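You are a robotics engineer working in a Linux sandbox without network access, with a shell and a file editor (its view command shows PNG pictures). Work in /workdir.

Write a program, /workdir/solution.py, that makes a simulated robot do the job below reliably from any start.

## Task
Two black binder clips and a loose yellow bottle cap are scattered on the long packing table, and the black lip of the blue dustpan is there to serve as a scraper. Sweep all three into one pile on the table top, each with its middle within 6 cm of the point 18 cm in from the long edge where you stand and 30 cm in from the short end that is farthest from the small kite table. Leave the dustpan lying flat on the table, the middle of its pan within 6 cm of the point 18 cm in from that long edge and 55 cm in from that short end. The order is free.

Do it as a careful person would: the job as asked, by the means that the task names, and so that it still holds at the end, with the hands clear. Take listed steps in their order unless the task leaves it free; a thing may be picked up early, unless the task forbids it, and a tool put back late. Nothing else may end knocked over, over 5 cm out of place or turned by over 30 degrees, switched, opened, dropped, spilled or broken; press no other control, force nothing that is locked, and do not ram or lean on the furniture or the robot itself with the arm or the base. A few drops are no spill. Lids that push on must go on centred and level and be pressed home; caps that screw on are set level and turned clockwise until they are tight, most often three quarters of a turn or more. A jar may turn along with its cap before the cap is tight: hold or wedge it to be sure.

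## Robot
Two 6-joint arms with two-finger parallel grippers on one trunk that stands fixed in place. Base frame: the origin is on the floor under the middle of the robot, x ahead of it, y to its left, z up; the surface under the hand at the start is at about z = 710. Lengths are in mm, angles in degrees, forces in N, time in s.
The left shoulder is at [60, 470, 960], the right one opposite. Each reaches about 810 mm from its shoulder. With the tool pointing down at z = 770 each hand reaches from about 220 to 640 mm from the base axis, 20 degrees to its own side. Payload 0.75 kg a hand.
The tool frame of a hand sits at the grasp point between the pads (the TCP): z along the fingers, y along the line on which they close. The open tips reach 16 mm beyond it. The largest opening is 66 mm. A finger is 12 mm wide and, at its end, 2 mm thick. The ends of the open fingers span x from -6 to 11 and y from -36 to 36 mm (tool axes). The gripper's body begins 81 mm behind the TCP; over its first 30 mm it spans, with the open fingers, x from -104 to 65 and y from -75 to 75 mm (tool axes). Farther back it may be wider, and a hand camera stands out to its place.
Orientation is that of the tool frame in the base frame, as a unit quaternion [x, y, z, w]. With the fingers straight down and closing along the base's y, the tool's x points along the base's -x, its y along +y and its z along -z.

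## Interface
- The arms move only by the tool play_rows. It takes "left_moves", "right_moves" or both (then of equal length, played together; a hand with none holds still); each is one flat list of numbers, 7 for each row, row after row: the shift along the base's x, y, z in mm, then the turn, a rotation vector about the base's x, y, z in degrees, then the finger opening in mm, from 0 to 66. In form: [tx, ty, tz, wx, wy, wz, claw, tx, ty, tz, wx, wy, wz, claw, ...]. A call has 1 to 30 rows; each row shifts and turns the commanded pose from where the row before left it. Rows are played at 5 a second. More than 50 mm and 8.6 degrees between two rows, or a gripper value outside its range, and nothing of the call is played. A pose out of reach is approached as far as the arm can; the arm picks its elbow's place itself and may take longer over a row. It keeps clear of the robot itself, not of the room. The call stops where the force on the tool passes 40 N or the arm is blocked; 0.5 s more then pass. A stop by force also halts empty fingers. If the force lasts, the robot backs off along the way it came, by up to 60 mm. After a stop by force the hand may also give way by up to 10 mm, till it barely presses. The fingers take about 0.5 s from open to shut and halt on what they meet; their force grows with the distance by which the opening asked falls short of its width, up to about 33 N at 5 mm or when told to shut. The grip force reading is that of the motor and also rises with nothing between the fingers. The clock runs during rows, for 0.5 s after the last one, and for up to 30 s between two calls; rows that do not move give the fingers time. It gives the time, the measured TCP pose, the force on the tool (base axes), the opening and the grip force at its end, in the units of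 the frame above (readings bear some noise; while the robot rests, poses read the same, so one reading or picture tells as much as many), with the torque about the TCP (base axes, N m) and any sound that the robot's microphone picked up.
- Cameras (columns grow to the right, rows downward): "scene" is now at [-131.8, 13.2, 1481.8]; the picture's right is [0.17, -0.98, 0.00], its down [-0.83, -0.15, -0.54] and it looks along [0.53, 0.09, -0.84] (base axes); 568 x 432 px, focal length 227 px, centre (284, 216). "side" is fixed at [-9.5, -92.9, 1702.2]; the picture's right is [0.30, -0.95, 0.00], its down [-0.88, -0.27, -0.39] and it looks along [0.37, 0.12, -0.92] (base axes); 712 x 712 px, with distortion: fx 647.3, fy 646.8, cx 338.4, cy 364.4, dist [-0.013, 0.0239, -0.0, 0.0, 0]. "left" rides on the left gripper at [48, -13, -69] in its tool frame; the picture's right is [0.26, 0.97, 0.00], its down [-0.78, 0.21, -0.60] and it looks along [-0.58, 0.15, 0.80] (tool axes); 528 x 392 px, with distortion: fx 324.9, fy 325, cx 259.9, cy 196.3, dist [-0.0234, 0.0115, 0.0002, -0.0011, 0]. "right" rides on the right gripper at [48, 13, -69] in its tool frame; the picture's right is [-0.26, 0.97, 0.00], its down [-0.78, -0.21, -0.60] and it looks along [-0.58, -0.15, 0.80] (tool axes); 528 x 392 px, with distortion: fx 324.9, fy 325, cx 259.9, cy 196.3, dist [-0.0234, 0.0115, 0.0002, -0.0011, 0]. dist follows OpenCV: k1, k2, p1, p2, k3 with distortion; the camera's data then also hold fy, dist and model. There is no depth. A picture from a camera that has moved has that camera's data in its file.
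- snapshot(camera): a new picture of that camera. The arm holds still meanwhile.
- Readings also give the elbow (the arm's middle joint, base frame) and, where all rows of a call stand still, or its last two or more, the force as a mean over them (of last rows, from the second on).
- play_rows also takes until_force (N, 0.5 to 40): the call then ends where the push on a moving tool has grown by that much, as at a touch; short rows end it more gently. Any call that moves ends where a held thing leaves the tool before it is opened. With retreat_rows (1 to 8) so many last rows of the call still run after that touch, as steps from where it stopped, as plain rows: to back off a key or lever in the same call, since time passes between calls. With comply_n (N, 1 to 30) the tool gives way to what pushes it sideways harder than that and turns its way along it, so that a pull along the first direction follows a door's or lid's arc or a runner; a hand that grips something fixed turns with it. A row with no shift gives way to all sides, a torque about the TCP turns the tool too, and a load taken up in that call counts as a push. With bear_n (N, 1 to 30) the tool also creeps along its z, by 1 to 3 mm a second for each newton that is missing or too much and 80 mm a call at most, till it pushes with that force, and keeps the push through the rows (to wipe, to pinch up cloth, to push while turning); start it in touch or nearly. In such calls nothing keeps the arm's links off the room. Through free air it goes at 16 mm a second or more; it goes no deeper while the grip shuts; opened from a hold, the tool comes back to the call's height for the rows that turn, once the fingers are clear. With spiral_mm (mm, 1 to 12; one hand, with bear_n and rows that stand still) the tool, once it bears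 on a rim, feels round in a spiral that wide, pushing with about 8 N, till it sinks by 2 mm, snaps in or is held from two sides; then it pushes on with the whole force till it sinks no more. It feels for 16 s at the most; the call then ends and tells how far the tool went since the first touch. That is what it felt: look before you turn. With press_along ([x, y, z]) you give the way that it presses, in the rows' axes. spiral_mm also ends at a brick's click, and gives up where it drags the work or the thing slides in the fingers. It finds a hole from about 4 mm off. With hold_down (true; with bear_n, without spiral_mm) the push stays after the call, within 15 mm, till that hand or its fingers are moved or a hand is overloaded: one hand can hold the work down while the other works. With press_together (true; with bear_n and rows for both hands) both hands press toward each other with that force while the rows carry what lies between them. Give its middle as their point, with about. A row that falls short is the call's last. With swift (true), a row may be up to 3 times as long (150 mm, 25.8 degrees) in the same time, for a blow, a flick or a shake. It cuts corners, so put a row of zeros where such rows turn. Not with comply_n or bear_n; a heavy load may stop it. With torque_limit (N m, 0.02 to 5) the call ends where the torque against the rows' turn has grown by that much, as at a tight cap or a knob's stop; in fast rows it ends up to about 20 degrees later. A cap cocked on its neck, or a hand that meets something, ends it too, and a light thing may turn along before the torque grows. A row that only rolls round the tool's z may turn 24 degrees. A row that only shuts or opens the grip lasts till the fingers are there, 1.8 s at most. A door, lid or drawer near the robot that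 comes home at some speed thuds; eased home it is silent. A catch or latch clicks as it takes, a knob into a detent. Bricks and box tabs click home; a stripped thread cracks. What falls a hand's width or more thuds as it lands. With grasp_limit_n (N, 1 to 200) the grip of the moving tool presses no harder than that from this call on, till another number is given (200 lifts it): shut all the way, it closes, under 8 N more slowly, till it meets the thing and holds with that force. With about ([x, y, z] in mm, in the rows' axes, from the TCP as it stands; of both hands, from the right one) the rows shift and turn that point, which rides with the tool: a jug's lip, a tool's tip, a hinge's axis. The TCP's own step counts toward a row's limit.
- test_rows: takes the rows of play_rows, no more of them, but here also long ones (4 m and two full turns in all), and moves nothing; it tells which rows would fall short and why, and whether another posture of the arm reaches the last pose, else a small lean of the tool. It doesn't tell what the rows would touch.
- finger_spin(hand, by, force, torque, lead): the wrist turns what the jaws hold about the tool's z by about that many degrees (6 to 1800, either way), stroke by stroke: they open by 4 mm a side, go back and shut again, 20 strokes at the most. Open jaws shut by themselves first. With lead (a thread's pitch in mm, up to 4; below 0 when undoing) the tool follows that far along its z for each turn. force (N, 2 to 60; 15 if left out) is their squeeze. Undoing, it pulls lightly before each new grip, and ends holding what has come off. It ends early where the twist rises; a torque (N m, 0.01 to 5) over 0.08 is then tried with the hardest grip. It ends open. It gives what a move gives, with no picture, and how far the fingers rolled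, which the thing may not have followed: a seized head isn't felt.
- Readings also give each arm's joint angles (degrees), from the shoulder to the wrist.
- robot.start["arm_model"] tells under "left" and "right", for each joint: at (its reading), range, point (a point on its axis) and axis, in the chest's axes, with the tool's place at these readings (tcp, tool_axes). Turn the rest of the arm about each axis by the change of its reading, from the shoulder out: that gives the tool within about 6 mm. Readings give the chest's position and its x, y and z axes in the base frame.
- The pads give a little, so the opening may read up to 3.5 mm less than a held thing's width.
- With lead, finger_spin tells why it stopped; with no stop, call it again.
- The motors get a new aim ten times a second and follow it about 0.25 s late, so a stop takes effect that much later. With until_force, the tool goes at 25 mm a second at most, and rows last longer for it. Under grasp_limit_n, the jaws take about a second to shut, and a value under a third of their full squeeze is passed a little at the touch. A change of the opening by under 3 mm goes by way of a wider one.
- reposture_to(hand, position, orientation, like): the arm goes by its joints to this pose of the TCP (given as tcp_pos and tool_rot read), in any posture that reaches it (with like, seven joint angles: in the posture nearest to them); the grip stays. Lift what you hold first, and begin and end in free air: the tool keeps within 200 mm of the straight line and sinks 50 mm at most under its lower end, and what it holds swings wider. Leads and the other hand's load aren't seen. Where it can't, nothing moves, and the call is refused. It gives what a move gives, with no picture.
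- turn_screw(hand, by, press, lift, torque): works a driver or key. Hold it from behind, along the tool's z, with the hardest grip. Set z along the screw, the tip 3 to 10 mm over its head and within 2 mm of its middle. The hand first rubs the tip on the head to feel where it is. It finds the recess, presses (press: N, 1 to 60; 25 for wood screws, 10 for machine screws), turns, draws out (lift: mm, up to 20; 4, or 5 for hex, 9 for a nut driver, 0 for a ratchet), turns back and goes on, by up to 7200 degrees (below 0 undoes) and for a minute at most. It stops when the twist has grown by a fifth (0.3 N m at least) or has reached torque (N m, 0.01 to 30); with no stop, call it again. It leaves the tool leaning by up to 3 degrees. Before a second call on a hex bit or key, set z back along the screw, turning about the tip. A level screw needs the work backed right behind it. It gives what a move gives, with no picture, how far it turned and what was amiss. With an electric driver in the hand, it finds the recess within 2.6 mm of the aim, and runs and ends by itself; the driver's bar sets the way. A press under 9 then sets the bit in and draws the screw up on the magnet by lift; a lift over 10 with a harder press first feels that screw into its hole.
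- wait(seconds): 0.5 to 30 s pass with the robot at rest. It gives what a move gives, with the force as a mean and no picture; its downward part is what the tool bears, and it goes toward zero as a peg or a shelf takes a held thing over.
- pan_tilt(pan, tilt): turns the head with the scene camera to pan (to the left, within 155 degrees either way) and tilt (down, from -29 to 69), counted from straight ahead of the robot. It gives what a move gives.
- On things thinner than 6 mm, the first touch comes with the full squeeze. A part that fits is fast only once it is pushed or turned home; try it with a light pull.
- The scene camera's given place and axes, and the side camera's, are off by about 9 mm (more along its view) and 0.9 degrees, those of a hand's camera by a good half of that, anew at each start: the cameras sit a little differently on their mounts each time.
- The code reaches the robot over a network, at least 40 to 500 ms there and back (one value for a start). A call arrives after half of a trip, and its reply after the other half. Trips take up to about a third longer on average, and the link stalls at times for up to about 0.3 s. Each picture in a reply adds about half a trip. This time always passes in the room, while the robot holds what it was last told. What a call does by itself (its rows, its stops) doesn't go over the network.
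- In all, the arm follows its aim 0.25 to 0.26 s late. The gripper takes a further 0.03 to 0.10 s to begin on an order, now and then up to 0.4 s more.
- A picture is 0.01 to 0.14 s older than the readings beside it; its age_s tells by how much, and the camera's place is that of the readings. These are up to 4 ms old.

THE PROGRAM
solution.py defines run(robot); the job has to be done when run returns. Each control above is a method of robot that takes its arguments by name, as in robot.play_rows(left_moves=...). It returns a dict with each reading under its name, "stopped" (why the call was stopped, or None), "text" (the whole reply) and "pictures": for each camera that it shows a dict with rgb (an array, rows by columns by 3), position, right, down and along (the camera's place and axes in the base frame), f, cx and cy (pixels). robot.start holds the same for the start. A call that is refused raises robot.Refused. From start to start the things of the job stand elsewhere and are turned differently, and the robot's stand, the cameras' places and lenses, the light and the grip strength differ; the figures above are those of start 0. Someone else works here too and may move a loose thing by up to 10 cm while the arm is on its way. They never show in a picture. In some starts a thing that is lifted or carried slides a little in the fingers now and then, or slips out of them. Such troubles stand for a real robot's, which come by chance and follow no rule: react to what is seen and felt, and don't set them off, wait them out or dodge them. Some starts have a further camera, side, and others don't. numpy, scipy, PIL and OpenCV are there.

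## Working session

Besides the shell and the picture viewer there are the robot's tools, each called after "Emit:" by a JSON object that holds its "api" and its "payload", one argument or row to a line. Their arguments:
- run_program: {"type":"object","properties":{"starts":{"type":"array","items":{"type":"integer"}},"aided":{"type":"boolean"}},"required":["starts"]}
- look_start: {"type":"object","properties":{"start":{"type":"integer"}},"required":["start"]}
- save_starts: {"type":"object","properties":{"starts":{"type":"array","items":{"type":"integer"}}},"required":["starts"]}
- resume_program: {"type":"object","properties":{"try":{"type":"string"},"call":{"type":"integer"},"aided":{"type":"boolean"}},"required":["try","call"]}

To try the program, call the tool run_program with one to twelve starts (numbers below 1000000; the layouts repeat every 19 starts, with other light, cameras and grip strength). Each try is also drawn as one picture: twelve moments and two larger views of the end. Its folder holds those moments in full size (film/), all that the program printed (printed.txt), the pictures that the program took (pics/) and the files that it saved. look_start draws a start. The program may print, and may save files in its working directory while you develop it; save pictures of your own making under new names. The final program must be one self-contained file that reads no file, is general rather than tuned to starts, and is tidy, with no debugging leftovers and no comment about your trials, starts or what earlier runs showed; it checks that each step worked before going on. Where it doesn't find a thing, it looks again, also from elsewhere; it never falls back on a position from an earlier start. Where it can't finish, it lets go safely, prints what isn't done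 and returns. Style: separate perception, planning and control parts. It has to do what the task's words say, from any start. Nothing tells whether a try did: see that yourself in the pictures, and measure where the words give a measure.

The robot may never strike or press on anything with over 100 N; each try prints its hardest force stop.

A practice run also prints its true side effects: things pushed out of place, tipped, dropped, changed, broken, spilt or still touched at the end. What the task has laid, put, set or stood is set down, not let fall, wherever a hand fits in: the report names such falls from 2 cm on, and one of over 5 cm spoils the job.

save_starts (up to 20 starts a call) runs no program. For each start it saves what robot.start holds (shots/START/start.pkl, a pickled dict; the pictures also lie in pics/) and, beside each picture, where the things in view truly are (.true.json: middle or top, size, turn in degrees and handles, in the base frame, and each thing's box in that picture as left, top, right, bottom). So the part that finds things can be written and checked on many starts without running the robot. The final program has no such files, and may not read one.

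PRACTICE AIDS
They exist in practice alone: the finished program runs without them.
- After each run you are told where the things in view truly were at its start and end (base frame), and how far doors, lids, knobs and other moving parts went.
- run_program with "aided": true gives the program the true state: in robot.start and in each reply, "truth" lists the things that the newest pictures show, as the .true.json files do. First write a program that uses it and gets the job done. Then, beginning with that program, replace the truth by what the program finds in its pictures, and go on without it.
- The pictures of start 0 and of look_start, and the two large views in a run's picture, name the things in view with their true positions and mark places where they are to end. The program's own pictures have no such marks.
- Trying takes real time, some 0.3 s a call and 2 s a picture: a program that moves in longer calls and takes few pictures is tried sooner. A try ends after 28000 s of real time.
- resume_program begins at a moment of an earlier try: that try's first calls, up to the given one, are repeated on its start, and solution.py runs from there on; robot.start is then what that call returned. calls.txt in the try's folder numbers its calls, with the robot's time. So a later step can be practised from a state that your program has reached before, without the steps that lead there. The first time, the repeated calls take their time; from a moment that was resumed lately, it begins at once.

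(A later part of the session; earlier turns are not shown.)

```bash
cd /workdir && cat src/10_perception.py
```

```text
# =============================================================================
# Perception
# =============================================================================

WOOD_HUE = np.float32([1.326, 1.0, 0.619])      # the table's red, green and blue over its green
EDGE_BEVEL = 5.0
FARTHEST_LITTER = 720.0     # no lip gets behind a thing that lies farther ahead
MAP_CELL = 2.0
MAP_ORIGIN = np.array([60.0, -760.0])
MAP_XY = MAP_ORIGIN + MAP_CELL * np.moveaxis(np.indices((400, 720)), 0, -1)


def white_balanced(rgb):
    """A picture without the colour cast that the table's wood shows in it."""
    cast = (rgb + 1) / (rgb[..., 1:2] + 1) / WOOD_HUE
    wood = np.all(np.abs(np.log(cast)) < 0.22, axis=-1) & (rgb[..., 0] > 90) & (rgb[..., 0] < 245)
    return rgb / np.median(cast[wood], axis=0) if wood.mean() > 0.02 else rgb


class View:
    """An undistorted picture with its camera's pose and its colour features."""

    def __init__(self, picture, tools=()):
        axes = np.array([picture[key] for key in ("right", "down", "along")], float)
        self.camera = Pose(np.array(picture["position"], float), axes.T)
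        self.focal = np.array([picture["f"], picture.get("fy", picture["f"])], float)
        self.centre = np.array([picture["cx"], picture["cy"]], float) - 0.5
        rgb = np.asarray(picture["rgb"], np.float32)
        lens = np.diag([*self.focal, 1.0])
        lens[:2, 2] = self.centre
        dist = np.array(picture.get("dist", np.zeros(5)), float)
        maps = cv2.initUndistortRectifyMap(lens, dist, None, lens, rgb.shape[1::-1], cv2.CV_32FC1)
        rgb = cv2.remap(rgb, *maps, cv2.INTER_LINEAR, borderMode=cv2.BORDER_REPLICATE)
        red, green, blue = cv2.split(white_balanced(cv2.GaussianBlur(rgb, (0, 0), 0.6)))

        warmth = (red - blue) / (red + blue + 20)
        tint = (green - red) / (green + red + 20)
        wood = (warmth > 0.22) & (np.abs(tint + 0.13) < 0.08) & (red > 90)

        def of_wood(feature, usual):
            return float(np.median(feature[wood])) if wood.any() else usual

        # These three are 1 on the bare table; greenness is 0 there.
        self.light = red / of_wood(red, 185.0)
        self.chroma = (red - blue) / of_wood(red - blue, 95.0)
        self.warmth = warmth / of_wood(warmth, 0.32)
        self.greenness = tint - of_wood(tint, -0.13)
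        self.blue = (warmth < -0.09) & (blue - red > 18)
        self.bluish = (warmth < 0.02) & (blue - green > 0.075 * (blue + green + 20))
        self.black = ~self.blue & (self.chroma < 0.5) & (self.light < 0.62)
        self.decoys = [tool.point(HAND_CAMERA) for tool in tools]
        self.fingers = np.zeros_like(self.black)

    def seen_from(self, camera):
        view = copy.copy(self)
        view.camera = camera
        return view

    def nudged(self, error):
        return self.seen_from(self.camera.nudged(error[:3], error[3:6], self.camera.pos))

    def project(self, points):
        local = (points - self.camera.pos) @ self.camera.rot
        return local[..., :2] / np.maximum(local[..., 2:], 1.0) * self.focal + self.centre

    def ground(self, pixels, z=TABLE_Z):
        """Where the rays through pixels meet a level plane."""
        rays = at_height((pixels - self.centre) / self.focal, 1.0) @ self.camera.rot.T
        reach = (z - self.camera.pos[2]) / np.minimum(rays[..., 2:], -1e-3)
        return self.camera.pos[:2] + rays[..., :2] * reach

    def sample(self, feature, points):
        """A feature's values at a grid of points; 0 outside the picture."""
        pixels = self.project(points).astype(np.float32)
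        return cv2.remap(feature.astype(np.float32), pixels, None, cv2.INTER_LINEAR)

    def top_view(self, feature, z=TABLE_Z):
        return self.sample(feature, at_height(MAP_XY, z))

    def shows(self, pixels):
        size = np.array(self.light.shape[::-1])
        return np.all((pixels > 3) & (pixels < size - 4), axis=-1)


def robust_fit(residuals, spread, scales, starts=None):
    """Fit corrections of a known spread about zero, ignoring ever finer outliers."""
    spread = np.array(spread, float)

    def weighted(x, scale):
        error = residuals(x) / scale
        return np.r_[np.sign(error) * np.sqrt(np.log1p(error ** 2)), x / spread]

    x = np.zeros(len(spread))
    if starts is not None:
        x = min(np.array(starts, float), key=lambda s: np.sum(weighted(s, scales[0]) ** 2))
    for scale in scales:
        x = x + spread * least_squares(lambda step: weighted(x + spread * step, scale),
                                       np.zeros(len(x)), ftol=1e-4, max_nfev=30).x
    return x


def largest_region(mask):
    labels, count = ndimage.label(mask)
    if not count:
        return mask
    return labels == 1 + np.argmax(np.bincount(labels.ravel())[1:])


def zero_crossings(feature, where):
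    """Subpixel (column, row) places within a mask where a feature changes sign."""
    found = []
    for dx, dy in ((1, 0), (0, 1)):
        there = feature[dy:, dx:]
        window = np.s_[:there.shape[0], :there.shape[1]]
        rows, cols = np.nonzero((feature[window] * there < 0) & where[window])
        share = feature[rows, cols] / (feature[rows, cols] - there[rows, cols])
        found.append(np.c_[cols + dx * share, rows + dy * share])
    return np.vstack(found)


def thinned(points, count=200):
    return points[::max(1, len(points) // count)]


def outline_distance(pixels, shapes):
    """Signed distance to the outline of several convex shapes, given by their corners."""
    distance = np.full(len(pixels), np.inf)
    for corners in shapes:
        hull = corners[cv2.convexHull(corners.astype(np.float32), returnPoints=False)[:, 0]]
        sides = np.roll(hull, -1, axis=0) - hull
        normals = sides[:, ::-1] * [1, -1] / (length(sides)[:, None] + 1e-9)
        normals = np.vstack([normals, np.eye(2), -np.eye(2)])
        distance = np.minimum(distance, (pixels @ normals.T - (hull @ normals.T).max(0)).max(1))
    return distance


# ----------------------------------------------------------------- cameras ---

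def calibrate_head(view):
    """The scene camera's true pose, from the edges of the robot's own plate."""
    rim = [(PLATE_FRONT, y, 0) for y in np.linspace(-330, 330, 40)]
    for side in (-1, 1):
        rim += [(PLATE_BACK, side * y, 180) for y in np.linspace(90, 520, 20)]
        rim += [(x, side * PLATE_HALF_WIDTH, side * 90) for x in np.linspace(-220, 160, 30)]
    places, outward = np.array(rim)[:, :2], heading(np.array(rim)[:, 2])
    error = np.zeros(6)
    for search, scales in ((100, (30, 10, 3)), (8, (1,))):
        steps = np.arange(-search, search, 0.5)
        probes = at_height(places[:, None] + outward[:, None] * steps[:, None], PLATE_TOP)
        guess = view.nudged(error)
        rise = ndimage.gaussian_filter1d(guess.sample(view.light, probes), 4, order=1)
        pixels = guess.project(probes[np.arange(len(probes)), rise.argmax(1)])
        good = (rise.max(1) > 0.01) & view.shows(pixels)

        def residuals(x):
            offsets = view.nudged(x).ground(pixels, PLATE_TOP) - places
            return (offsets * outward).sum(1)[good]

        error = robust_fit(residuals, [6, 6, 10, 0.7, 0.7, 0.7], scales, [error])
    return view.nudged(error).camera


def calibrate_hand(view, tool, finger_mask):
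    """A hand camera's view, moved to where its open fingers show it to sit."""
    fingers = np.array([tool.points(OPEN_FINGER * [1, side, 1]) for side in (-1, 1)])
    dark = ndimage.binary_opening(finger_mask, np.ones((5, 5)))
    dark = ndimage.binary_propagation(ndimage.minimum_filter(dark, 25), mask=dark)
    pixels = zero_crossings(ndimage.gaussian_filter(dark * 1.0, 1) - 0.5, np.ones_like(dark))
    if not len(pixels):
        return view
    tips = pixels[length(pixels[:, None] - view.project(fingers[:, :2].mean(1))).argmin(0)]
    pixels = thinned(pixels[length(pixels[:, None] - tips).min(1) < 65])
    axes, from_dark = view.camera.rot, ndimage.distance_transform_edt(~dark)

    def residuals(shift):
        return outline_distance(pixels, view.project(fingers - axes @ shift))

    def protrusion(shift):
        return view.sample(from_dark, fingers - axes @ shift).max()

    shifts = itertools.product(range(-12, 13, 3), range(-12, 13, 3), range(-32, 33, 4))
    starts = [shift for shift in shifts if protrusion(shift) < 12] + [(0, 0, 0)]
    shift = robust_fit(residuals, [3, 3, 6], (8, 3, 1), starts)
    view = view.nudged(np.r_[axes @ shift, np.zeros(3)])
    view.fingers = ndimage.binary_dilation(dark, iterations=5)
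    return view


# ------------------------------------------------------------------- table ---

def table_top(view):
    """The table's surface in the top view, shaded parts included."""
    wood = (view.chroma > 0.5) | ((view.warmth > 0.5) & (view.chroma > 0.26))
    return largest_region(ndimage.binary_opening(view.top_view(wood) > 0.5, iterations=2))


def short_end_points(view):
    """Points of the top view where the lit table top ends on the left."""
    wood = view.top_view((view.chroma > 0.45) & (view.light > 0.68)) > 0.5
    wood = largest_region(ndimage.binary_opening(wood, iterations=2))
    rows = np.flatnonzero(wood.any(1))
    cols = wood.shape[1] - 1 - wood[rows, ::-1].argmax(1)
    points = MAP_XY[rows, cols] + [0, EDGE_BEVEL]
    return points[view.shows(view.project(at_height(points, TABLE_Z)))]


def long_edge_points(view):
    """Points of the top view where the table top ends toward the robot."""
    wood = table_top(view)
    cols = np.flatnonzero(wood.any(0))
    points = MAP_XY[wood[:, cols].argmax(0), cols] - [EDGE_BEVEL, 0]
    return points[view.shows(view.project(at_height(points, TABLE_Z)))]


def plate_horizon(view):
    """The x up to which the robot's plate hides the table from a camera."""
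    x, _, z = view.camera.pos
    return max(x + (PLATE_FRONT - x) * (z - TABLE_Z) / (z - rim)
               for rim in (PLATE_TOP, PLATE_BOTTOM))


def straight_part(points, direction):
    """Most of the points that lie on one line running roughly in a direction."""
    best = points[:0]
    for angle in direction + np.arange(-12, 12.1, 0.5):
        across = points @ heading(angle + 90)
        together = np.abs(across[:, None] - across) < 3.0
        if len(points) and together.sum(1).max() > len(best):
            best = points[together[together.sum(1).argmax()]]
    return best


def find_short_end(scene):
    """A table whose short end is right and whose long edge is yet to be found, or None."""
    points = straight_part(short_end_points(scene), 0.0)
    if len(points) < 50:
        return None
    slope, offset = np.polyfit(points[:, 0], points[:, 1], 1)
    return Table(np.array([0.0, offset]), float(np.degrees(np.arctan(slope))))


def register(view, table, landmarks, edge_known):
    """Correct a hand camera's view by the table's edges and by litter placed before.

    Returns the view and the table, or None where too little is seen to do so.
    """
    def pixels_of(points, z):
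        return view.project(at_height(np.reshape(points, (-1, 2)), z))

    edge = straight_part(long_edge_points(view), 90.0)
    if len(edge) < 50:
        return None
    end = short_end_points(view)
    end = straight_part(end[np.abs(table.from_end(end)) < 70], 0.0)
    edge_pixels = thinned(pixels_of(edge, TABLE_Z), 12)
    end_pixels = thinned(pixels_of(end if len(end) > 40 else [], TABLE_Z), 6)
    pairs = [(seen.xy, mark.xy) for seen in find_litter(view) for mark in landmarks
             if seen.kind == mark.kind and length(seen.xy - mark.xy) < 90]
    seen_pixels = pixels_of([seen for seen, _ in pairs], LITTER_Z)
    marks = np.reshape([mark for _, mark in pairs], (-1, 2))

    def residuals(x):
        guess = view.nudged(x)
        # The wood is seen to end at the long edge, or sooner where the plate hides it.
        limit = guess.ground(edge_pixels)
        from_horizon = limit[:, 0] + EDGE_BEVEL - plate_horizon(guess)
        return np.r_[np.minimum(table.from_edge(limit) - x[6], from_horizon),
                     table.from_end(guess.ground(end_pixels)),
                     np.repeat(guess.ground(seen_pixels, LITTER_Z) - marks, 4)]

    start = np.r_[np.zeros(6), 0.0 if edge_known else np.median(table.from_edge(edge))]
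    spread = [6, 6, 6, 3, 3, 3, 0.1 if edge_known else 1000.0]
    x = robust_fit(residuals, spread, (25, 8, 3), [start])
    view = view.nudged(x)
    mark_shows = np.any(length(view.ground(seen_pixels, LITTER_Z) - marks) < 8)
    edge_shows = np.median(view.ground(edge_pixels)[:, 0]) > plate_horizon(view) + 12
    enough = (mark_shows or len(end_pixels)) if edge_known else (mark_shows and edge_shows)
    return (view, Table(table.place(x[6], 0.0), table.yaw)) if enough else None


# ------------------------------------------------------------------ litter ---

@dataclass
class Sighting:
    kind: str
    xy: np.ndarray
    strength: float


def small_regions(mask, smallest, widest):
    """Index arrays of the top view's regions with at least an area and at most a width."""
    labels, _ = ndimage.label(mask, np.ones((3, 3)))
    for number, box in enumerate(ndimage.find_objects(labels), start=1):
        region = labels[box] == number
        if max(region.shape) * MAP_CELL <= widest:
            rows, cols = np.nonzero(ndimage.binary_opening(region, iterations=2))
            if len(rows) * MAP_CELL ** 2 >= smallest:
                yield rows + box[0].start, cols + box[1].start


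def find_litter(view, table=None):
    """The cap and the clips that stand free in a view, the surest first."""
    light, chroma, warmth, greenness, blue = (view.top_view(feature, LITTER_Z) for feature in (
        view.light, view.chroma, view.warmth, view.greenness, view.blue))
    shade = np.clip(ndimage.grey_closing(light, 35), 0.5, 1.0)
    light, chroma = light / shade, chroma / shade
    pan = ndimage.binary_dilation(ndimage.binary_opening(blue > 0.5, iterations=2), iterations=3)
    dark = ((light < 0.52) | (chroma < 0.22)) & ~pan
    wood = (chroma > 0.5) & (greenness > -0.045)

    def bareness(cells):
        """The share of bare table around a region; 0 where no litter can be."""
        xy = MAP_XY[cells].mean(0)
        if (xy[0] > FARTHEST_LITTER or (table is not None and table.inset(xy) < -10)
                or any(length(view.ground(view.project(decoy), LITTER_Z) - xy) < 42
                       for decoy in view.decoys)):
            return 0.0
        region = np.zeros_like(wood)
        region[cells] = True
        region = ndimage.binary_dilation(region, iterations=4)
        return wood[ndimage.binary_dilation(region, iterations=4) & ~region].mean()

    caps, clips = [], []
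    for cells in small_regions((greenness > 0.055) & (warmth > 0.6) & (light > 0.35), 350, 80):
        if bareness(cells) > 0.4:
            caps.append(Sighting("cap", MAP_XY[cells].mean(0), greenness[cells].sum()))
    for cells in small_regions(dark, 260, 110):
        blackness = 1 - np.percentile(light[cells], 10)
        if blackness > 0.6 and np.percentile(chroma[cells], 25) < 0.36 and bareness(cells) > 0.62:
            clips += [Sighting("clip", xy, blackness + bareness(cells))
                      for xy in clip_middles(MAP_XY[cells], view)]
    caps.sort(key=lambda seen: -seen.strength)
    clips.sort(key=lambda seen: -seen.strength)
    return caps[:1] + clips[:2]


def clip_middles(points, view):
    """The middle of a black patch, or two middles if it is too large for one clip."""
    middle = points.mean(0)
    slant = length(middle - view.camera.pos[:2]) / (view.camera.pos[2] - LITTER_Z)
    if len(points) * MAP_CELL ** 2 < 920 + 300 * slant:
        return [middle]
    along = (points - middle) @ np.linalg.svd(points - middle, full_matrices=False)[2][0]
    return [points[along < 0].mean(0), points[along >= 0].mean(0)]


def find_clutter(scene, table, litter, pan):
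    """A top view that numbers whatever else lies on the table, clear film included."""
    warmth = ndimage.gaussian_filter(scene.top_view(scene.warmth), 2)
    greenness = ndimage.gaussian_filter(scene.top_view(scene.greenness), 2)
    clutter = (warmth < 0.87) | (np.abs(greenness) > 0.04)
    clutter &= (table.inset(MAP_XY) > 16) & (MAP_XY[..., 0] > plate_horizon(scene) + 16)
    for thing in litter:
        clutter &= length(MAP_XY - thing.xy) > 30
    pixels = scene.project(at_height(MAP_XY[clutter], TABLE_Z))
    clutter[clutter] = outline_distance(pixels, pan_shapes(scene, pan)) > 4
    return ndimage.label(ndimage.binary_opening(clutter, np.ones((10, 10))))[0]


# ----------------------------------------------------------------- dustpan ---

def pan_solids():
    """Convex parts of the dustpan: its tray, its two side walls and its handle."""
    wall = np.array([[-PAN_DEPTH, 0, PAN_HEIGHT], [-PAN_DEPTH, -1.5, 0],
                     [-1, 0, 0], [-164, 0, PAN_HEIGHT - 2]]) + [0, PAN_HALF_WIDTH, 0]
    walls = [wall, wall * [1, -1, 1]]
    circle = heading(np.arange(0, 360, 45))
    handle = [np.c_[np.full(8, x), radius * circle + [0, z]] for x, radius, z in
              ((-PAN_DEPTH, 12.6, 39.2), (-325.5, 11.5, 50.3), (-PAN_LENGTH, 4.0, 50.3))]
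    return [np.vstack([w[:3] for w in walls]), *walls, np.vstack(handle)]


PAN_SOLIDS = pan_solids()


def pan_shapes(view, pan):
    return [view.project(pan.points(solid)) for solid in PAN_SOLIDS]


def pan_background(view, blue):
    """Above 0 on wood and on the pale floor; below 0 on the pan, even where it glares."""
    pan = blue | view.bluish | (view.black & ndimage.maximum_filter(blue, 61))
    enclosed = ndimage.binary_fill_holes(ndimage.grey_closing(pan, 9))
    paleness = np.where(enclosed & ~view.black, -1, view.light - 0.62)
    return np.where(ndimage.maximum_filter(view.chroma, 7) > 0.3, view.chroma - 0.3, paleness)


def match_outline(view, blue, pan_at, spread, scales, starts=None):
    """Fit pan_at(x) to a blue region. Returns x and the share of its outline that agrees."""
    background = pan_background(view, blue)
    near_blue = ndimage.binary_dilation(blue, iterations=2) & ~view.fingers
    blue_outline = zero_crossings(background, near_blue)
    if len(blue_outline) < 25:
        return np.zeros(len(spread)), 0.0
    inside = thinned(np.argwhere(blue)[:, ::-1], 60)

    def distance(pixels, x):
        return outline_distance(pixels, pan_shapes(view, pan_at(x)))

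    def fit(outline, scales, starts):
        pixels = np.vstack([inside, thinned(outline)])
        least = np.where(np.arange(len(pixels)) < len(inside), 0.0, -np.inf)
        return robust_fit(lambda x: np.maximum(distance(pixels, x), least), spread, scales, starts)

    x = fit(blue_outline, scales, starts)
    # The black lip's edge is told from other dark things by lying on the first fit.
    on_wood = ndimage.maximum_filter(view.chroma > 0.3, 3) & ndimage.maximum_filter(blue, 61)
    edges = zero_crossings(background, near_blue | (on_wood & ~view.fingers))
    for _ in range(2):
        x = fit(edges[np.abs(distance(edges, x)) < 4 * scales[-1]], scales[-1:], [x])
    return x, float(np.mean(np.exp(-(distance(blue_outline, x) / (4 * scales[-1])) ** 2)))


def blue_on_table(scene):
    """The largest blue region over the table's near part."""
    xy = scene.ground(np.moveaxis(np.indices(scene.blue.shape)[::-1], 0, -1))
    near = np.all((xy > MAP_XY[0, 0]) & (xy < MAP_XY[-1, -1]), axis=-1)
    return largest_region(scene.blue & near)


def blue_near(view, pan, margin):
    """The blue within so many pixels of where the pan should be."""
    blue = view.blue.copy()
    blue[blue] = outline_distance(np.argwhere(blue)[:, ::-1], pan_shapes(view, pan)) < margin
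    return blue


def pan_mismatch(view, pan):
    """The pixels that speak against a pose, as a share of the pan's.

    They show wood within the pan or blue beside it; an arm in front of it is neither.
    """
    shapes = pan_shapes(view, pan)
    corners = np.vstack(shapes)
    pixels = np.argwhere(np.ones_like(view.blue))[:, ::-1]
    pixels = pixels[np.all((pixels > corners.min(0) - 15) & (pixels < corners.max(0) + 15), axis=1)]
    distance = outline_distance(pixels, shapes)
    wood, blue = (mask[pixels[:, 1], pixels[:, 0]] for mask in (view.warmth > 0.7, view.blue))
    against = (wood & (distance < -1.5)) | (blue & (distance > 1.5) & (distance < 15))
    return against.sum() / max((distance < 0).sum(), 1)


def find_pan(scene):
    """The pose of the dustpan lying on the table, or None."""
    blue = blue_on_table(scene)
    if blue.sum() < 150:
        return None
    middle = scene.ground(np.argwhere(blue).mean(0)[::-1], TABLE_Z + 20)
    best, best_share = None, 0.6
    for yaw in range(0, 360, 30):
        def pan_at(x):
            return pan_pose(middle + x[:2] + 145 * heading(yaw + x[2]), wrap(yaw + x[2]))

        x, share = match_outline(scene, blue, pan_at, [40, 40, 20], (5, 0.7))
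        share -= 3 * pan_mismatch(scene, pan_at(x))
        if share > best_share:
            best, best_share = pan_at(x), share
    if best is not None and pan_mismatch(scene, best) > 0.002:
        return propped_up(scene, blue, best)
    return best


def propped_up(scene, blue, flat):
    """The pose of a pan that has come to lie on a thing, from its best flat pose."""
    def pan_at(x):
        pan = flat.nudged(at_height(x[:2], 0.0), x[2:], flat.point(PAN_MIDDLE))
        return raised(pan, TABLE_Z - pan.points(PAN_SOLIDS[0])[:, 2].min())

    starts = [[0, 0, *(4 * heading(angle)), 0] for angle in range(0, 360, 45)]
    fits = [match_outline(scene, blue, pan_at, [15, 15, 3, 3, 3], (2, 0.7), [x]) for x in starts]
    return pan_at(max(fits, key=lambda fit: fit[1])[0])


def tool_over_pan(view, tool, pan):
    """The true pose of a hand, read as `tool`, whose camera looks down on the pan; or None."""
    def pan_at(x):
        return pan.nudged(-x[:3], -x[3:], tool.pos + x[:3])

    blue = ndimage.binary_opening(view.blue | view.bluish, iterations=2)
    blue = ndimage.binary_propagation(blue & blue_near(view, pan, 0), mask=blue)
    spread = [4, 4, 3, 1.5, 1.5, 1.5]
    starts = [np.r_[aside * pan.rot[:, 1], 0, 0, 0] for aside in (0, -14, 14, -28, 28)]
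    fits = [match_outline(view, blue, pan_at, spread, (20, 5, 1.2), [x]) for x in starts]
    x, share = max(fits, key=lambda fit: fit[1])
    believable = share > 0.78 and length(x[:3]) < 40 and length(x[3:]) < 16
    return tool.nudged(x[:3], x[3:], tool.pos) if believable else None


def held_pan_error(scene, pan):
    """How the held pan differs from where it is thought to hang, or None if it is not seen.

    Returns a shift, a turn about the grip, and a further swing about the hinge.
    """
    grip = pan.point(GRIP)

    def parts(x):
        return x[:3], pan.rot @ [x[3], 0, x[4]], x[5]

    def pan_at(x):
        shift, rotvec, swing = parts(x)
        return pan.nudged(0, pan.rot[:, 1] * swing, grip).nudged(shift, rotvec, grip)

    blue = largest_region(blue_near(scene, pan, 35))
    starts = [[0, 0, 0, roll, 0, swing] for roll in (-10, 0, 10) for swing in range(-20, 41, 5)]
    spread = [3.5, 3.5, 3, 1.2, 1.2, 6]
    x, share = match_outline(scene, blue, pan_at, spread, (4, 0.7), starts)
    return parts(x) if share > 0.6 else None
```

```bash
cd /workdir && cat src/30_control.py src/40_job.py
```

```text
# =============================================================================
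# Control
# =============================================================================

ROW_LIMIT = (49.0, 8.4)     # mm and degrees for each row
FREE_PACE = (42.0, 7.5)
CARRY_PACE = (28.0, 6.0)
FINE_PACE = (13.0, 3.5)
ROWS_PER_CALL = 30
HEAD_ANGLES, HEAD_TILT = (0, 12, -12), 66

# Degrees by which the shoulder and the elbow stay behind their commands; the
# last two grow with the hand's distance from the shoulder, in mm.
FRICTION_LAG = np.array([0.65, 0.5])
FRICTION_LAG_PER_MM = np.array([0.0012, 0.0])
SAG_PER_MM = np.array([0.0031, 0.0])


class Setback(Exception):
    """A step did not work, and the job has to take it up anew."""


class GiveUp(Exception):
    """The job cannot go on."""


class Rig:
    """The robot, with its latest readings and its calibrated scene camera."""

    def __init__(self, robot):
        self.robot = robot
        self.readings = robot.start
        self.head_angle = self.head_camera = None
        self.arms = {hand: Arm(self, hand) for hand in HANDS}

    def play(self, hand, rows):
        for first in range(0, len(rows), ROWS_PER_CALL):
            moves = np.ravel(rows[first:first + ROWS_PER_CALL]).tolist()
            try:
                self.readings = self.robot.play_rows(**{f"{hand}_moves": moves})
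            except self.robot.Refused as refusal:
                raise Setback(f"a move of the {hand} arm was refused: {refusal}") from refusal
            if self.readings["stopped"]:
                raise Setback(f"the {hand} arm stopped: {self.readings['stopped']}")

    def view(self, camera):
        tools = [arm.tool for arm in self.arms.values() if arm.hand != camera]
        return View(self.robot.snapshot(camera=camera)["pictures"][camera], tools)

    def scene(self):
        view = self.view("scene")
        if self.head_camera is None:
            self.head_camera = calibrate_head(view)
        return view.seen_from(self.head_camera)

    def scenes(self):
        """Views from the head: as it stands, and then turned elsewhere."""
        for angle in sorted(HEAD_ANGLES, key=lambda angle: angle != self.head_angle):
            if angle != self.head_angle:
                self.readings = self.robot.pan_tilt(pan=angle, tilt=HEAD_TILT)
                self.head_angle, self.head_camera = angle, None
            yield self.scene()


class Arm:
    """Moves one hand to true poses.

    The commands lead the soft joints by their usual lag, and each move starts
    from the measured pose, which takes up the rest. The readings' own error,
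    once a camera has shown it, is kept in axes that turn with the arm.
    """

    def __init__(self, rig, hand):
        self.rig, self.hand = rig, hand
        self.opening = OPEN
        self.shift_error, self.turn_error = np.zeros(3), np.zeros(3)
        self.drive = np.zeros(2)    # the way that shoulder and elbow last ran, from -1 to 1
        self.finger_mask = View(rig.readings["pictures"][hand]).black
        self.parked = False

    def reading(self):
        readings = self.rig.readings
        return Pose(np.array(readings[f"{self.hand}_tcp_pos"], float),
                    Rotation.from_quat(readings[f"{self.hand}_tool_rot"]).as_matrix())

    def axes_at(self, tool):
        return turn("z", bearing(tool.pos - SHOULDER[self.hand]))

    def with_error(self, tool, sign):
        axes = sign * self.axes_at(tool)
        return tool.nudged(axes @ self.shift_error, axes @ self.turn_error, tool.pos)

    @property
    def tool(self):
        return self.with_error(self.reading(), 1)

    def is_truly_at(self, tool):
        reading, axes = self.reading(), self.axes_at(tool)
        self.shift_error = (tool.pos - reading.pos) @ axes
        self.turn_error = to_rotvec(tool.rot @ reading.rot.T) @ axes

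    def holds_handle(self):
        return self.opening == 0 and 14 < self.rig.readings[f"{self.hand}_opening"] < 32

    def command_for(self, tool):
        arm = posture(self.hand, tool)
        reach = length((tool.pos - SHOULDER[self.hand])[:2])
        lag = SAG_PER_MM * reach + self.drive * (FRICTION_LAG + FRICTION_LAG_PER_MM * reach)
        at_shoulder, at_elbow = np.outer(lag, at_height(heading(arm.swing - 90), 0.0))
        return tool.nudged(0, at_elbow, arm.elbow).nudged(0, at_shoulder, SHOULDER[self.hand])

    def rows_for(self, last, tool):
        before = self.command_for(last)
        old, new = posture(self.hand, last), posture(self.hand, tool)
        run = np.array([new.rise - old.rise, new.stretch - old.stretch])
        self.drive = np.clip(self.drive + run / 0.2, -1, 1)
        after = self.command_for(tool)
        step = np.array([after.pos - before.pos, to_rotvec(after.rot @ before.rot.T)])
        count = int(np.max(length(step) / ROW_LIMIT)) + 1
        return [np.append(step / count, self.opening)] * count

    def move(self, waypoints, pace):
        rows, last = [], self.reading()
        for waypoint in waypoints:
            for tool in between(self.hand, last, self.with_error(waypoint, -1), *pace):
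                rows += self.rows_for(last, tool)
                last = tool
        self.parked = False
        try:
            self.rig.play(self.hand, rows)
        except Setback:
            self.drive = np.array([-1.0, 0.0])      # a stop leaves the command with no lead
            raise
        if self.opening == 0 and not self.holds_handle():
            raise Setback("the dustpan left the fingers")

    def settle(self, tool, within=4.0, tries=2):
        for _ in range(tries):
            now = self.tool
            off = length(tool.pos - now.pos), 3 * length(to_rotvec(tool.rot @ now.rot.T))
            if max(off) > within:
                self.move([tool], FINE_PACE)

    def grip(self, opening):
        self.opening = opening
        self.rig.play(self.hand, [[0.0] * 6 + [opening]] * 3)

    def park(self):
        if not self.parked:
            self.move([raised(self.tool, lack(self.tool.pos[2], TABLE_Z + 140)), PARKED[self.hand]],
                      FREE_PACE)
            self.parked = True

    def view(self):
        """A picture from the open hand. What is black in all of them is its fingers."""
        view = self.rig.view(self.hand)
        self.finger_mask = self.finger_mask & view.black
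        return view


# =============================================================================
# The job
# =============================================================================

MAX_STEPS = 80
MAX_STROKES_IN_HOLD = 5


def merged(known, seen):
    """Sightings from one more view added to those from the views before."""
    known = list(known)
    earlier = list(known)
    for thing in seen:
        twins = [t for t in earlier if t.kind == thing.kind and length(t.xy - thing.xy) < 30]
        if twins:
            earlier = [t for t in earlier if t is not twins[0]]
        elif sum(t.kind == thing.kind for t in known) < LITTER.count(thing.kind):
            known.append(thing)
    return known


class Job:
    def __init__(self, robot):
        self.rig = Rig(robot)
        self.world = None
        self.clear_view = None      # the last look at the table with both hands away
        self.pan = None             # where the pan lay in it
        self.pan_was_set_down = True
        self.holder = None          # the arm that has the pan
        self.hinge = HANGING
        self.next_hand = "right"
        self.handed_over = False
        self.just_surprised = False
        self.missed_with_pan_up = False
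        self.strokes = []
        self.strokes_in_hold = 0
        self.expected = []          # where the things should be after the last stroke

    # ------------------------------------------------------------ looking ---

    def hand_views(self, lookouts):
        """Views from the free hands: from where they are parked, then from elsewhere."""
        free = [arm for arm in self.rig.arms.values() if arm is not self.holder]
        for arm in free:
            arm.park()
            yield arm.view()
        for place, arm in itertools.product(lookouts, free):
            pose = lookout(arm.hand, *place)
            if self.holder is None or hands_gap(pose, self.holder.tool) > 20:
                arm.move([pose], FREE_PACE)
                view = arm.view()
                arm.park()
                yield view

    def survey(self):
        """Find the table's corner. The plate hides its long edge from the head."""
        for scene in self.rig.scenes():
            if table := find_short_end(scene):
                break
        else:
            raise GiveUp("the table's end was not found")
        litter = find_litter(scene, table)
        for view in self.hand_views([LOW_LOOKOUT] + LOOKOUTS):
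            found = register(view, table, litter, edge_known=False)
            if found:
                self.world = World(found[1], np.zeros(MAP_XY.shape[:2], int), litter)
                return
        raise GiveUp("the table's long edge was not found")

    def search(self, scene, known=()):
        """Look for the litter, from as many places as it takes."""
        table = self.world.table
        litter = merged(find_litter(scene, table), known)
        views = self.hand_views(LOOKOUTS)
        while len(litter) < len(LITTER) and (view := next(views, None)):
            found = register(view, table, litter, edge_known=True)
            if found:
                litter = merged(litter, find_litter(found[0], table))
        return litter

    def look_with_free_hands(self):
        self.park_both()
        if self.world is None:
            self.survey()
        for scene in self.rig.scenes():
            self.clear_view, self.pan = scene, find_pan(scene)
            if self.pan is not None:
                break
        world = self.world
        world.litter = self.search(self.clear_view)
        self.expected = [thing.xy for thing in world.litter]
        if self.pan is not None:
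            world.clutter = find_clutter(self.clear_view, world.table, world.litter, self.pan)

    def look_past_pan(self):
        """Find the litter while the pan is held, moving it out of the way as needed."""
        arm, places, litter = self.holder, self.expected, []
        scene = self.rig.scene()
        self.check_hold(scene)
        eye = scene.camera.pos
        for _ in range(2):
            if way := plan_stand_aside(self.world, arm.hand, arm.tool, self.hinge, eye, places):
                arm.move(way, CARRY_PACE)
                scene = self.rig.scene()
                self.check_hold(scene)
            litter = self.search(scene, litter)
            if len(litter) == len(LITTER):
                break
            places = [thing.xy for thing in self.world.litter] + [self.held_pan().pos[:2]]
        self.world.litter = litter
        self.missed_with_pan_up = not self.world.all_found()
        self.expected = [thing.xy for thing in litter]

    def held_pan(self):
        return pan_held_by(self.holder.tool, self.hinge)

    def check_hold(self, scene):
        """See how the pan hangs now, since it may have slid in the fingers."""
        error = held_pan_error(scene, self.held_pan())
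        if error is not None:
            shift, rotvec, swing = error
            tool = self.holder.tool
            self.holder.is_truly_at(tool.nudged(shift, rotvec, tool.pos))
            self.hinge += swing

    def hold_is_sound(self):
        return -8 < self.hinge < WIDEST_HINGE + 3

    def confirm_before_landing(self):
        """With the pan in the air, check the hold and that no thing has left its place."""
        scene = self.rig.scene()
        self.check_hold(scene)
        moved = any(all(length(seen.xy - thing.xy) > 26 for thing in self.world.litter)
                    for seen in find_litter(scene, self.world.table))
        self.just_surprised = moved and not self.just_surprised
        if self.just_surprised:
            raise Setback("a thing is not where it was seen")

    def confirm_pan_stayed(self):
        before, now = (pan_mismatch(view, self.pan) for view in (self.clear_view, self.rig.scene()))
        if now > before + 0.01:
            raise Setback("the dustpan is not where it was seen")

    # ------------------------------------------------------------- acting ---

    def line_up(self, arm, grasp):
        """Bring the hand over the handle, and see from the pan where it truly is."""
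        arm.move([raised(over(grasp, ABOVE_GRIP), 50), over(grasp, ABOVE_GRIP)], FREE_PACE)
        for distance in (ABOVE_GRIP, ABOVE_GRIP + 40):
            arm.settle(over(grasp, distance), within=12.0)
            self.confirm_pan_stayed()
            view = calibrate_hand(arm.view(), arm.reading(), arm.finger_mask)
            if tool := tool_over_pan(view, arm.reading(), self.pan):
                arm.is_truly_at(tool)
                return
        raise Setback("the dustpan is not under the hand")

    def take_hold(self, arm, grasp):
        self.line_up(arm, grasp)
        arm.move([over(grasp, 45), over(grasp, 25)], FINE_PACE)
        arm.move([grasp], FINE_PACE)
        arm.settle(grasp, within=3.0)
        self.confirm_pan_stayed()
        self.holder = arm
        arm.grip(0.0)
        if not arm.holds_handle():
            raise Setback("the fingers missed the handle")

    def pull_out(self, arm, grasp, end):
        self.take_hold(arm, grasp)
        try:
            arm.move([end], FINE_PACE)
        finally:
            self.let_go()

    def pick_up(self, arm, rest):
        self.hinge, self.strokes_in_hold = HANGING, 0
        self.take_hold(arm, tool_holding(self.pan, rest.lean))
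        stages = [tool for tool, _ in rest.stages(HANGING)]
        arm.move(stages[1:3], FINE_PACE)
        self.pan_was_set_down = False
        arm.move(stages[3:], FINE_PACE)

    def carry(self, tool):
        arm = self.holder
        way = plan_carry(arm.hand, arm.tool, tool, self.hinge)
        if way is None:
            raise Setback("there is no clear way for the dustpan")
        arm.move(way, CARRY_PACE)

    def sweep(self, stroke):
        self.strokes_in_hold += 1
        self.carry(stroke.stages(self.hinge)[0][0])
        self.confirm_before_landing()
        if not self.hold_is_sound():
            raise Setback("the dustpan has slid in the fingers")
        self.strokes.append(stroke)
        self.expected = [thing.xy for thing in self.world.after(stroke).litter]
        stages = [tool for tool, _ in stroke.stages(self.hinge)]
        self.hinge -= 2 * PRESS
        for part in (stages[1:2], stages[2:4], stages[4:5], stages[5:6], stages[6:7], stages[7:]):
            self.holder.move(part, FINE_PACE)

    def lay_down(self, rest):
        self.carry(rest.stages(self.hinge)[-1][0])
        self.confirm_before_landing()
        self.next_hand, self.handed_over = OTHER[self.holder.hand], True
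        self.lower(rest)
        self.let_go()

    def lower(self, rest):
        stages = [tool for tool, _ in rest.stages(self.hinge)][::-1]
        for part in (stages[1:3], stages[3:5], [raised(stages[5], -3)]):
            self.holder.move(part, FINE_PACE)
        self.pan_was_set_down = True

    def let_go(self):
        arm = self.holder
        arm.grip(OPEN)
        self.holder = None
        arm.is_truly_at(arm.reading())
        rise = lack(arm.tool.pos[2], TABLE_Z + GRIP[2] + ABOVE_GRIP)
        arm.move([over(arm.tool, rise)], CARRY_PACE)

    def lift_clear(self):
        """Get the lip off the table again after a move that was cut short."""
        pan, tool = self.held_pan(), self.holder.tool
        if pan.pos[2] < TABLE_Z + CLEARANCE / 2:
            outward = lack(pan.points(PAN_POINTS)[:, 0].min(), PLATE_FRONT + 2 * PLATE_GAP)
            shift = [outward, 0.0, TABLE_Z + 2 * CLEARANCE - pan.pos[2]]
            self.holder.move([Pose(tool.pos + shift, tool.rot)], FINE_PACE)

    def park_both(self):
        for arm in self.rig.arms.values():
            arm.park()

    # ----------------------------------------------------------- deciding ---

    def best_stroke(self, hand, hinge=HANGING):
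        """A hand's next stroke. Once the pan has changed hands, it does so less readily."""
        loyalty = 60 if self.handed_over else 30
        return StrokePlanner(hand, hinge, loyalty, self.strokes).next_stroke(self.world)

    def sweeper(self, first):
        """The hand that has a stroke to make with a fresh grip, or None."""
        return next((hand for hand in (first, OTHER[first]) if self.best_stroke(hand)), None)

    def best_rest(self, taker):
        """Where to lay the pan for a taker (None: for good), or else for any hand."""
        hand = self.holder.hand
        rests = (plan_lay_down(self.world, hand, self.hinge, who)
                 for who in (taker, OTHER[hand], hand))
        return next(filter(None, rests), None)

    def step_with_pan(self):
        """Make one stroke, or lay the pan down: at its goal, or to be taken again."""
        self.lift_clear()
        self.look_past_pan()
        world, hand, hinge = self.world, self.holder.hand, self.hinge
        grip_is_good = self.strokes_in_hold < MAX_STROKES_IN_HOLD and self.hold_is_sound()
        if grip_is_good and (stroke := self.best_stroke(hand, hinge)):
            self.sweep(stroke)
        elif rest := self.best_rest(self.sweeper(OTHER[hand])):
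            self.lay_down(rest)
        elif stroke := StrokePlanner(hand, hinge, np.inf, self.strokes).next_stroke(world):
            self.sweep(stroke)
        else:
            raise GiveUp("no stroke is left and there is no room for the dustpan")

    def step_without_pan(self):
        """Look at everything and pick the pan up. Returns False if it is no longer needed."""
        self.look_with_free_hands()
        if self.pan is None:
            raise GiveUp("the dustpan is not seen lying on the table")
        sweeper = self.sweeper(self.next_hand) if self.world.strays() else None
        laid = self.pan_was_set_down and self.world.pan_in_place(self.pan)
        may_cover_a_thing = not self.world.all_found() and not self.missed_with_pan_up
        if sweeper is None and laid and not may_cover_a_thing:
            return False
        first = sweeper or self.next_hand
        for hand in (first, OTHER[first]):
            if rest := plan_pick_up(self.world, hand, self.pan):
                self.pick_up(self.rig.arms[hand], rest)
                return True
        for hand in (first, OTHER[first]):
            if pull := plan_pull_out(self.world, hand, self.pan):
                self.pull_out(self.rig.arms[hand], *pull)
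                return True
        raise GiveUp("the dustpan's handle is out of reach")

    def work(self):
        for _ in range(MAX_STEPS):
            try:
                if self.holder is not None and not self.holder.holds_handle():
                    self.let_go()
                if self.holder is not None:
                    self.step_with_pan()
                elif not self.step_without_pan():
                    return
            except Setback as setback:
                print(f"Trying again: {setback}")
        raise GiveUp("too many attempts were needed")

    def leave_safely(self):
        """Put the pan down if it is still held, and take the hands away."""
        if self.holder is not None and self.holder.holds_handle():
            self.lift_clear()
            arm, pan, rest = self.holder, self.held_pan(), self.best_rest(None)
            above = rest and rest.stages(self.hinge)[-1][0]
            way = above and plan_carry(arm.hand, arm.tool, above, self.hinge)
            arm.move(way or [], CARRY_PACE)
            self.lower(rest if way else Rest(pan.pos[:2], pan.yaw, 8.0, 0.0))
        if self.holder is not None:
            self.let_go()
        self.park_both()
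        if self.world is not None:
            self.look_with_free_hands()

    def not_done(self):
        """What the last look showed to be left, in words."""
        if self.world is None:
            return ["nothing has been swept, and the dustpan has not been moved"]
        left = [f"a {thing.kind} is not in the pile" for thing in self.world.strays()]
        if not self.world.all_found():
            left.append("not all three things were found")
        if self.holder is not None or self.pan is None or not self.world.pan_in_place(self.pan):
            left.append("the dustpan does not lie at its place")
        return left


def run(robot):
    job = Job(robot)
    try:
        job.work()
    except GiveUp as reason:
        print(f"Stopping, as {reason}.")
        for _ in range(3):
            try:
                job.leave_safely()
                break
            except Setback as setback:
                print(f"While stopping, {setback}.")
    if left := job.not_done():
        print(f"Not done: {'; '.join(left)}.")
    else:
        print("The clips and the cap are in the pile, and the dustpan lies at its place.")
```

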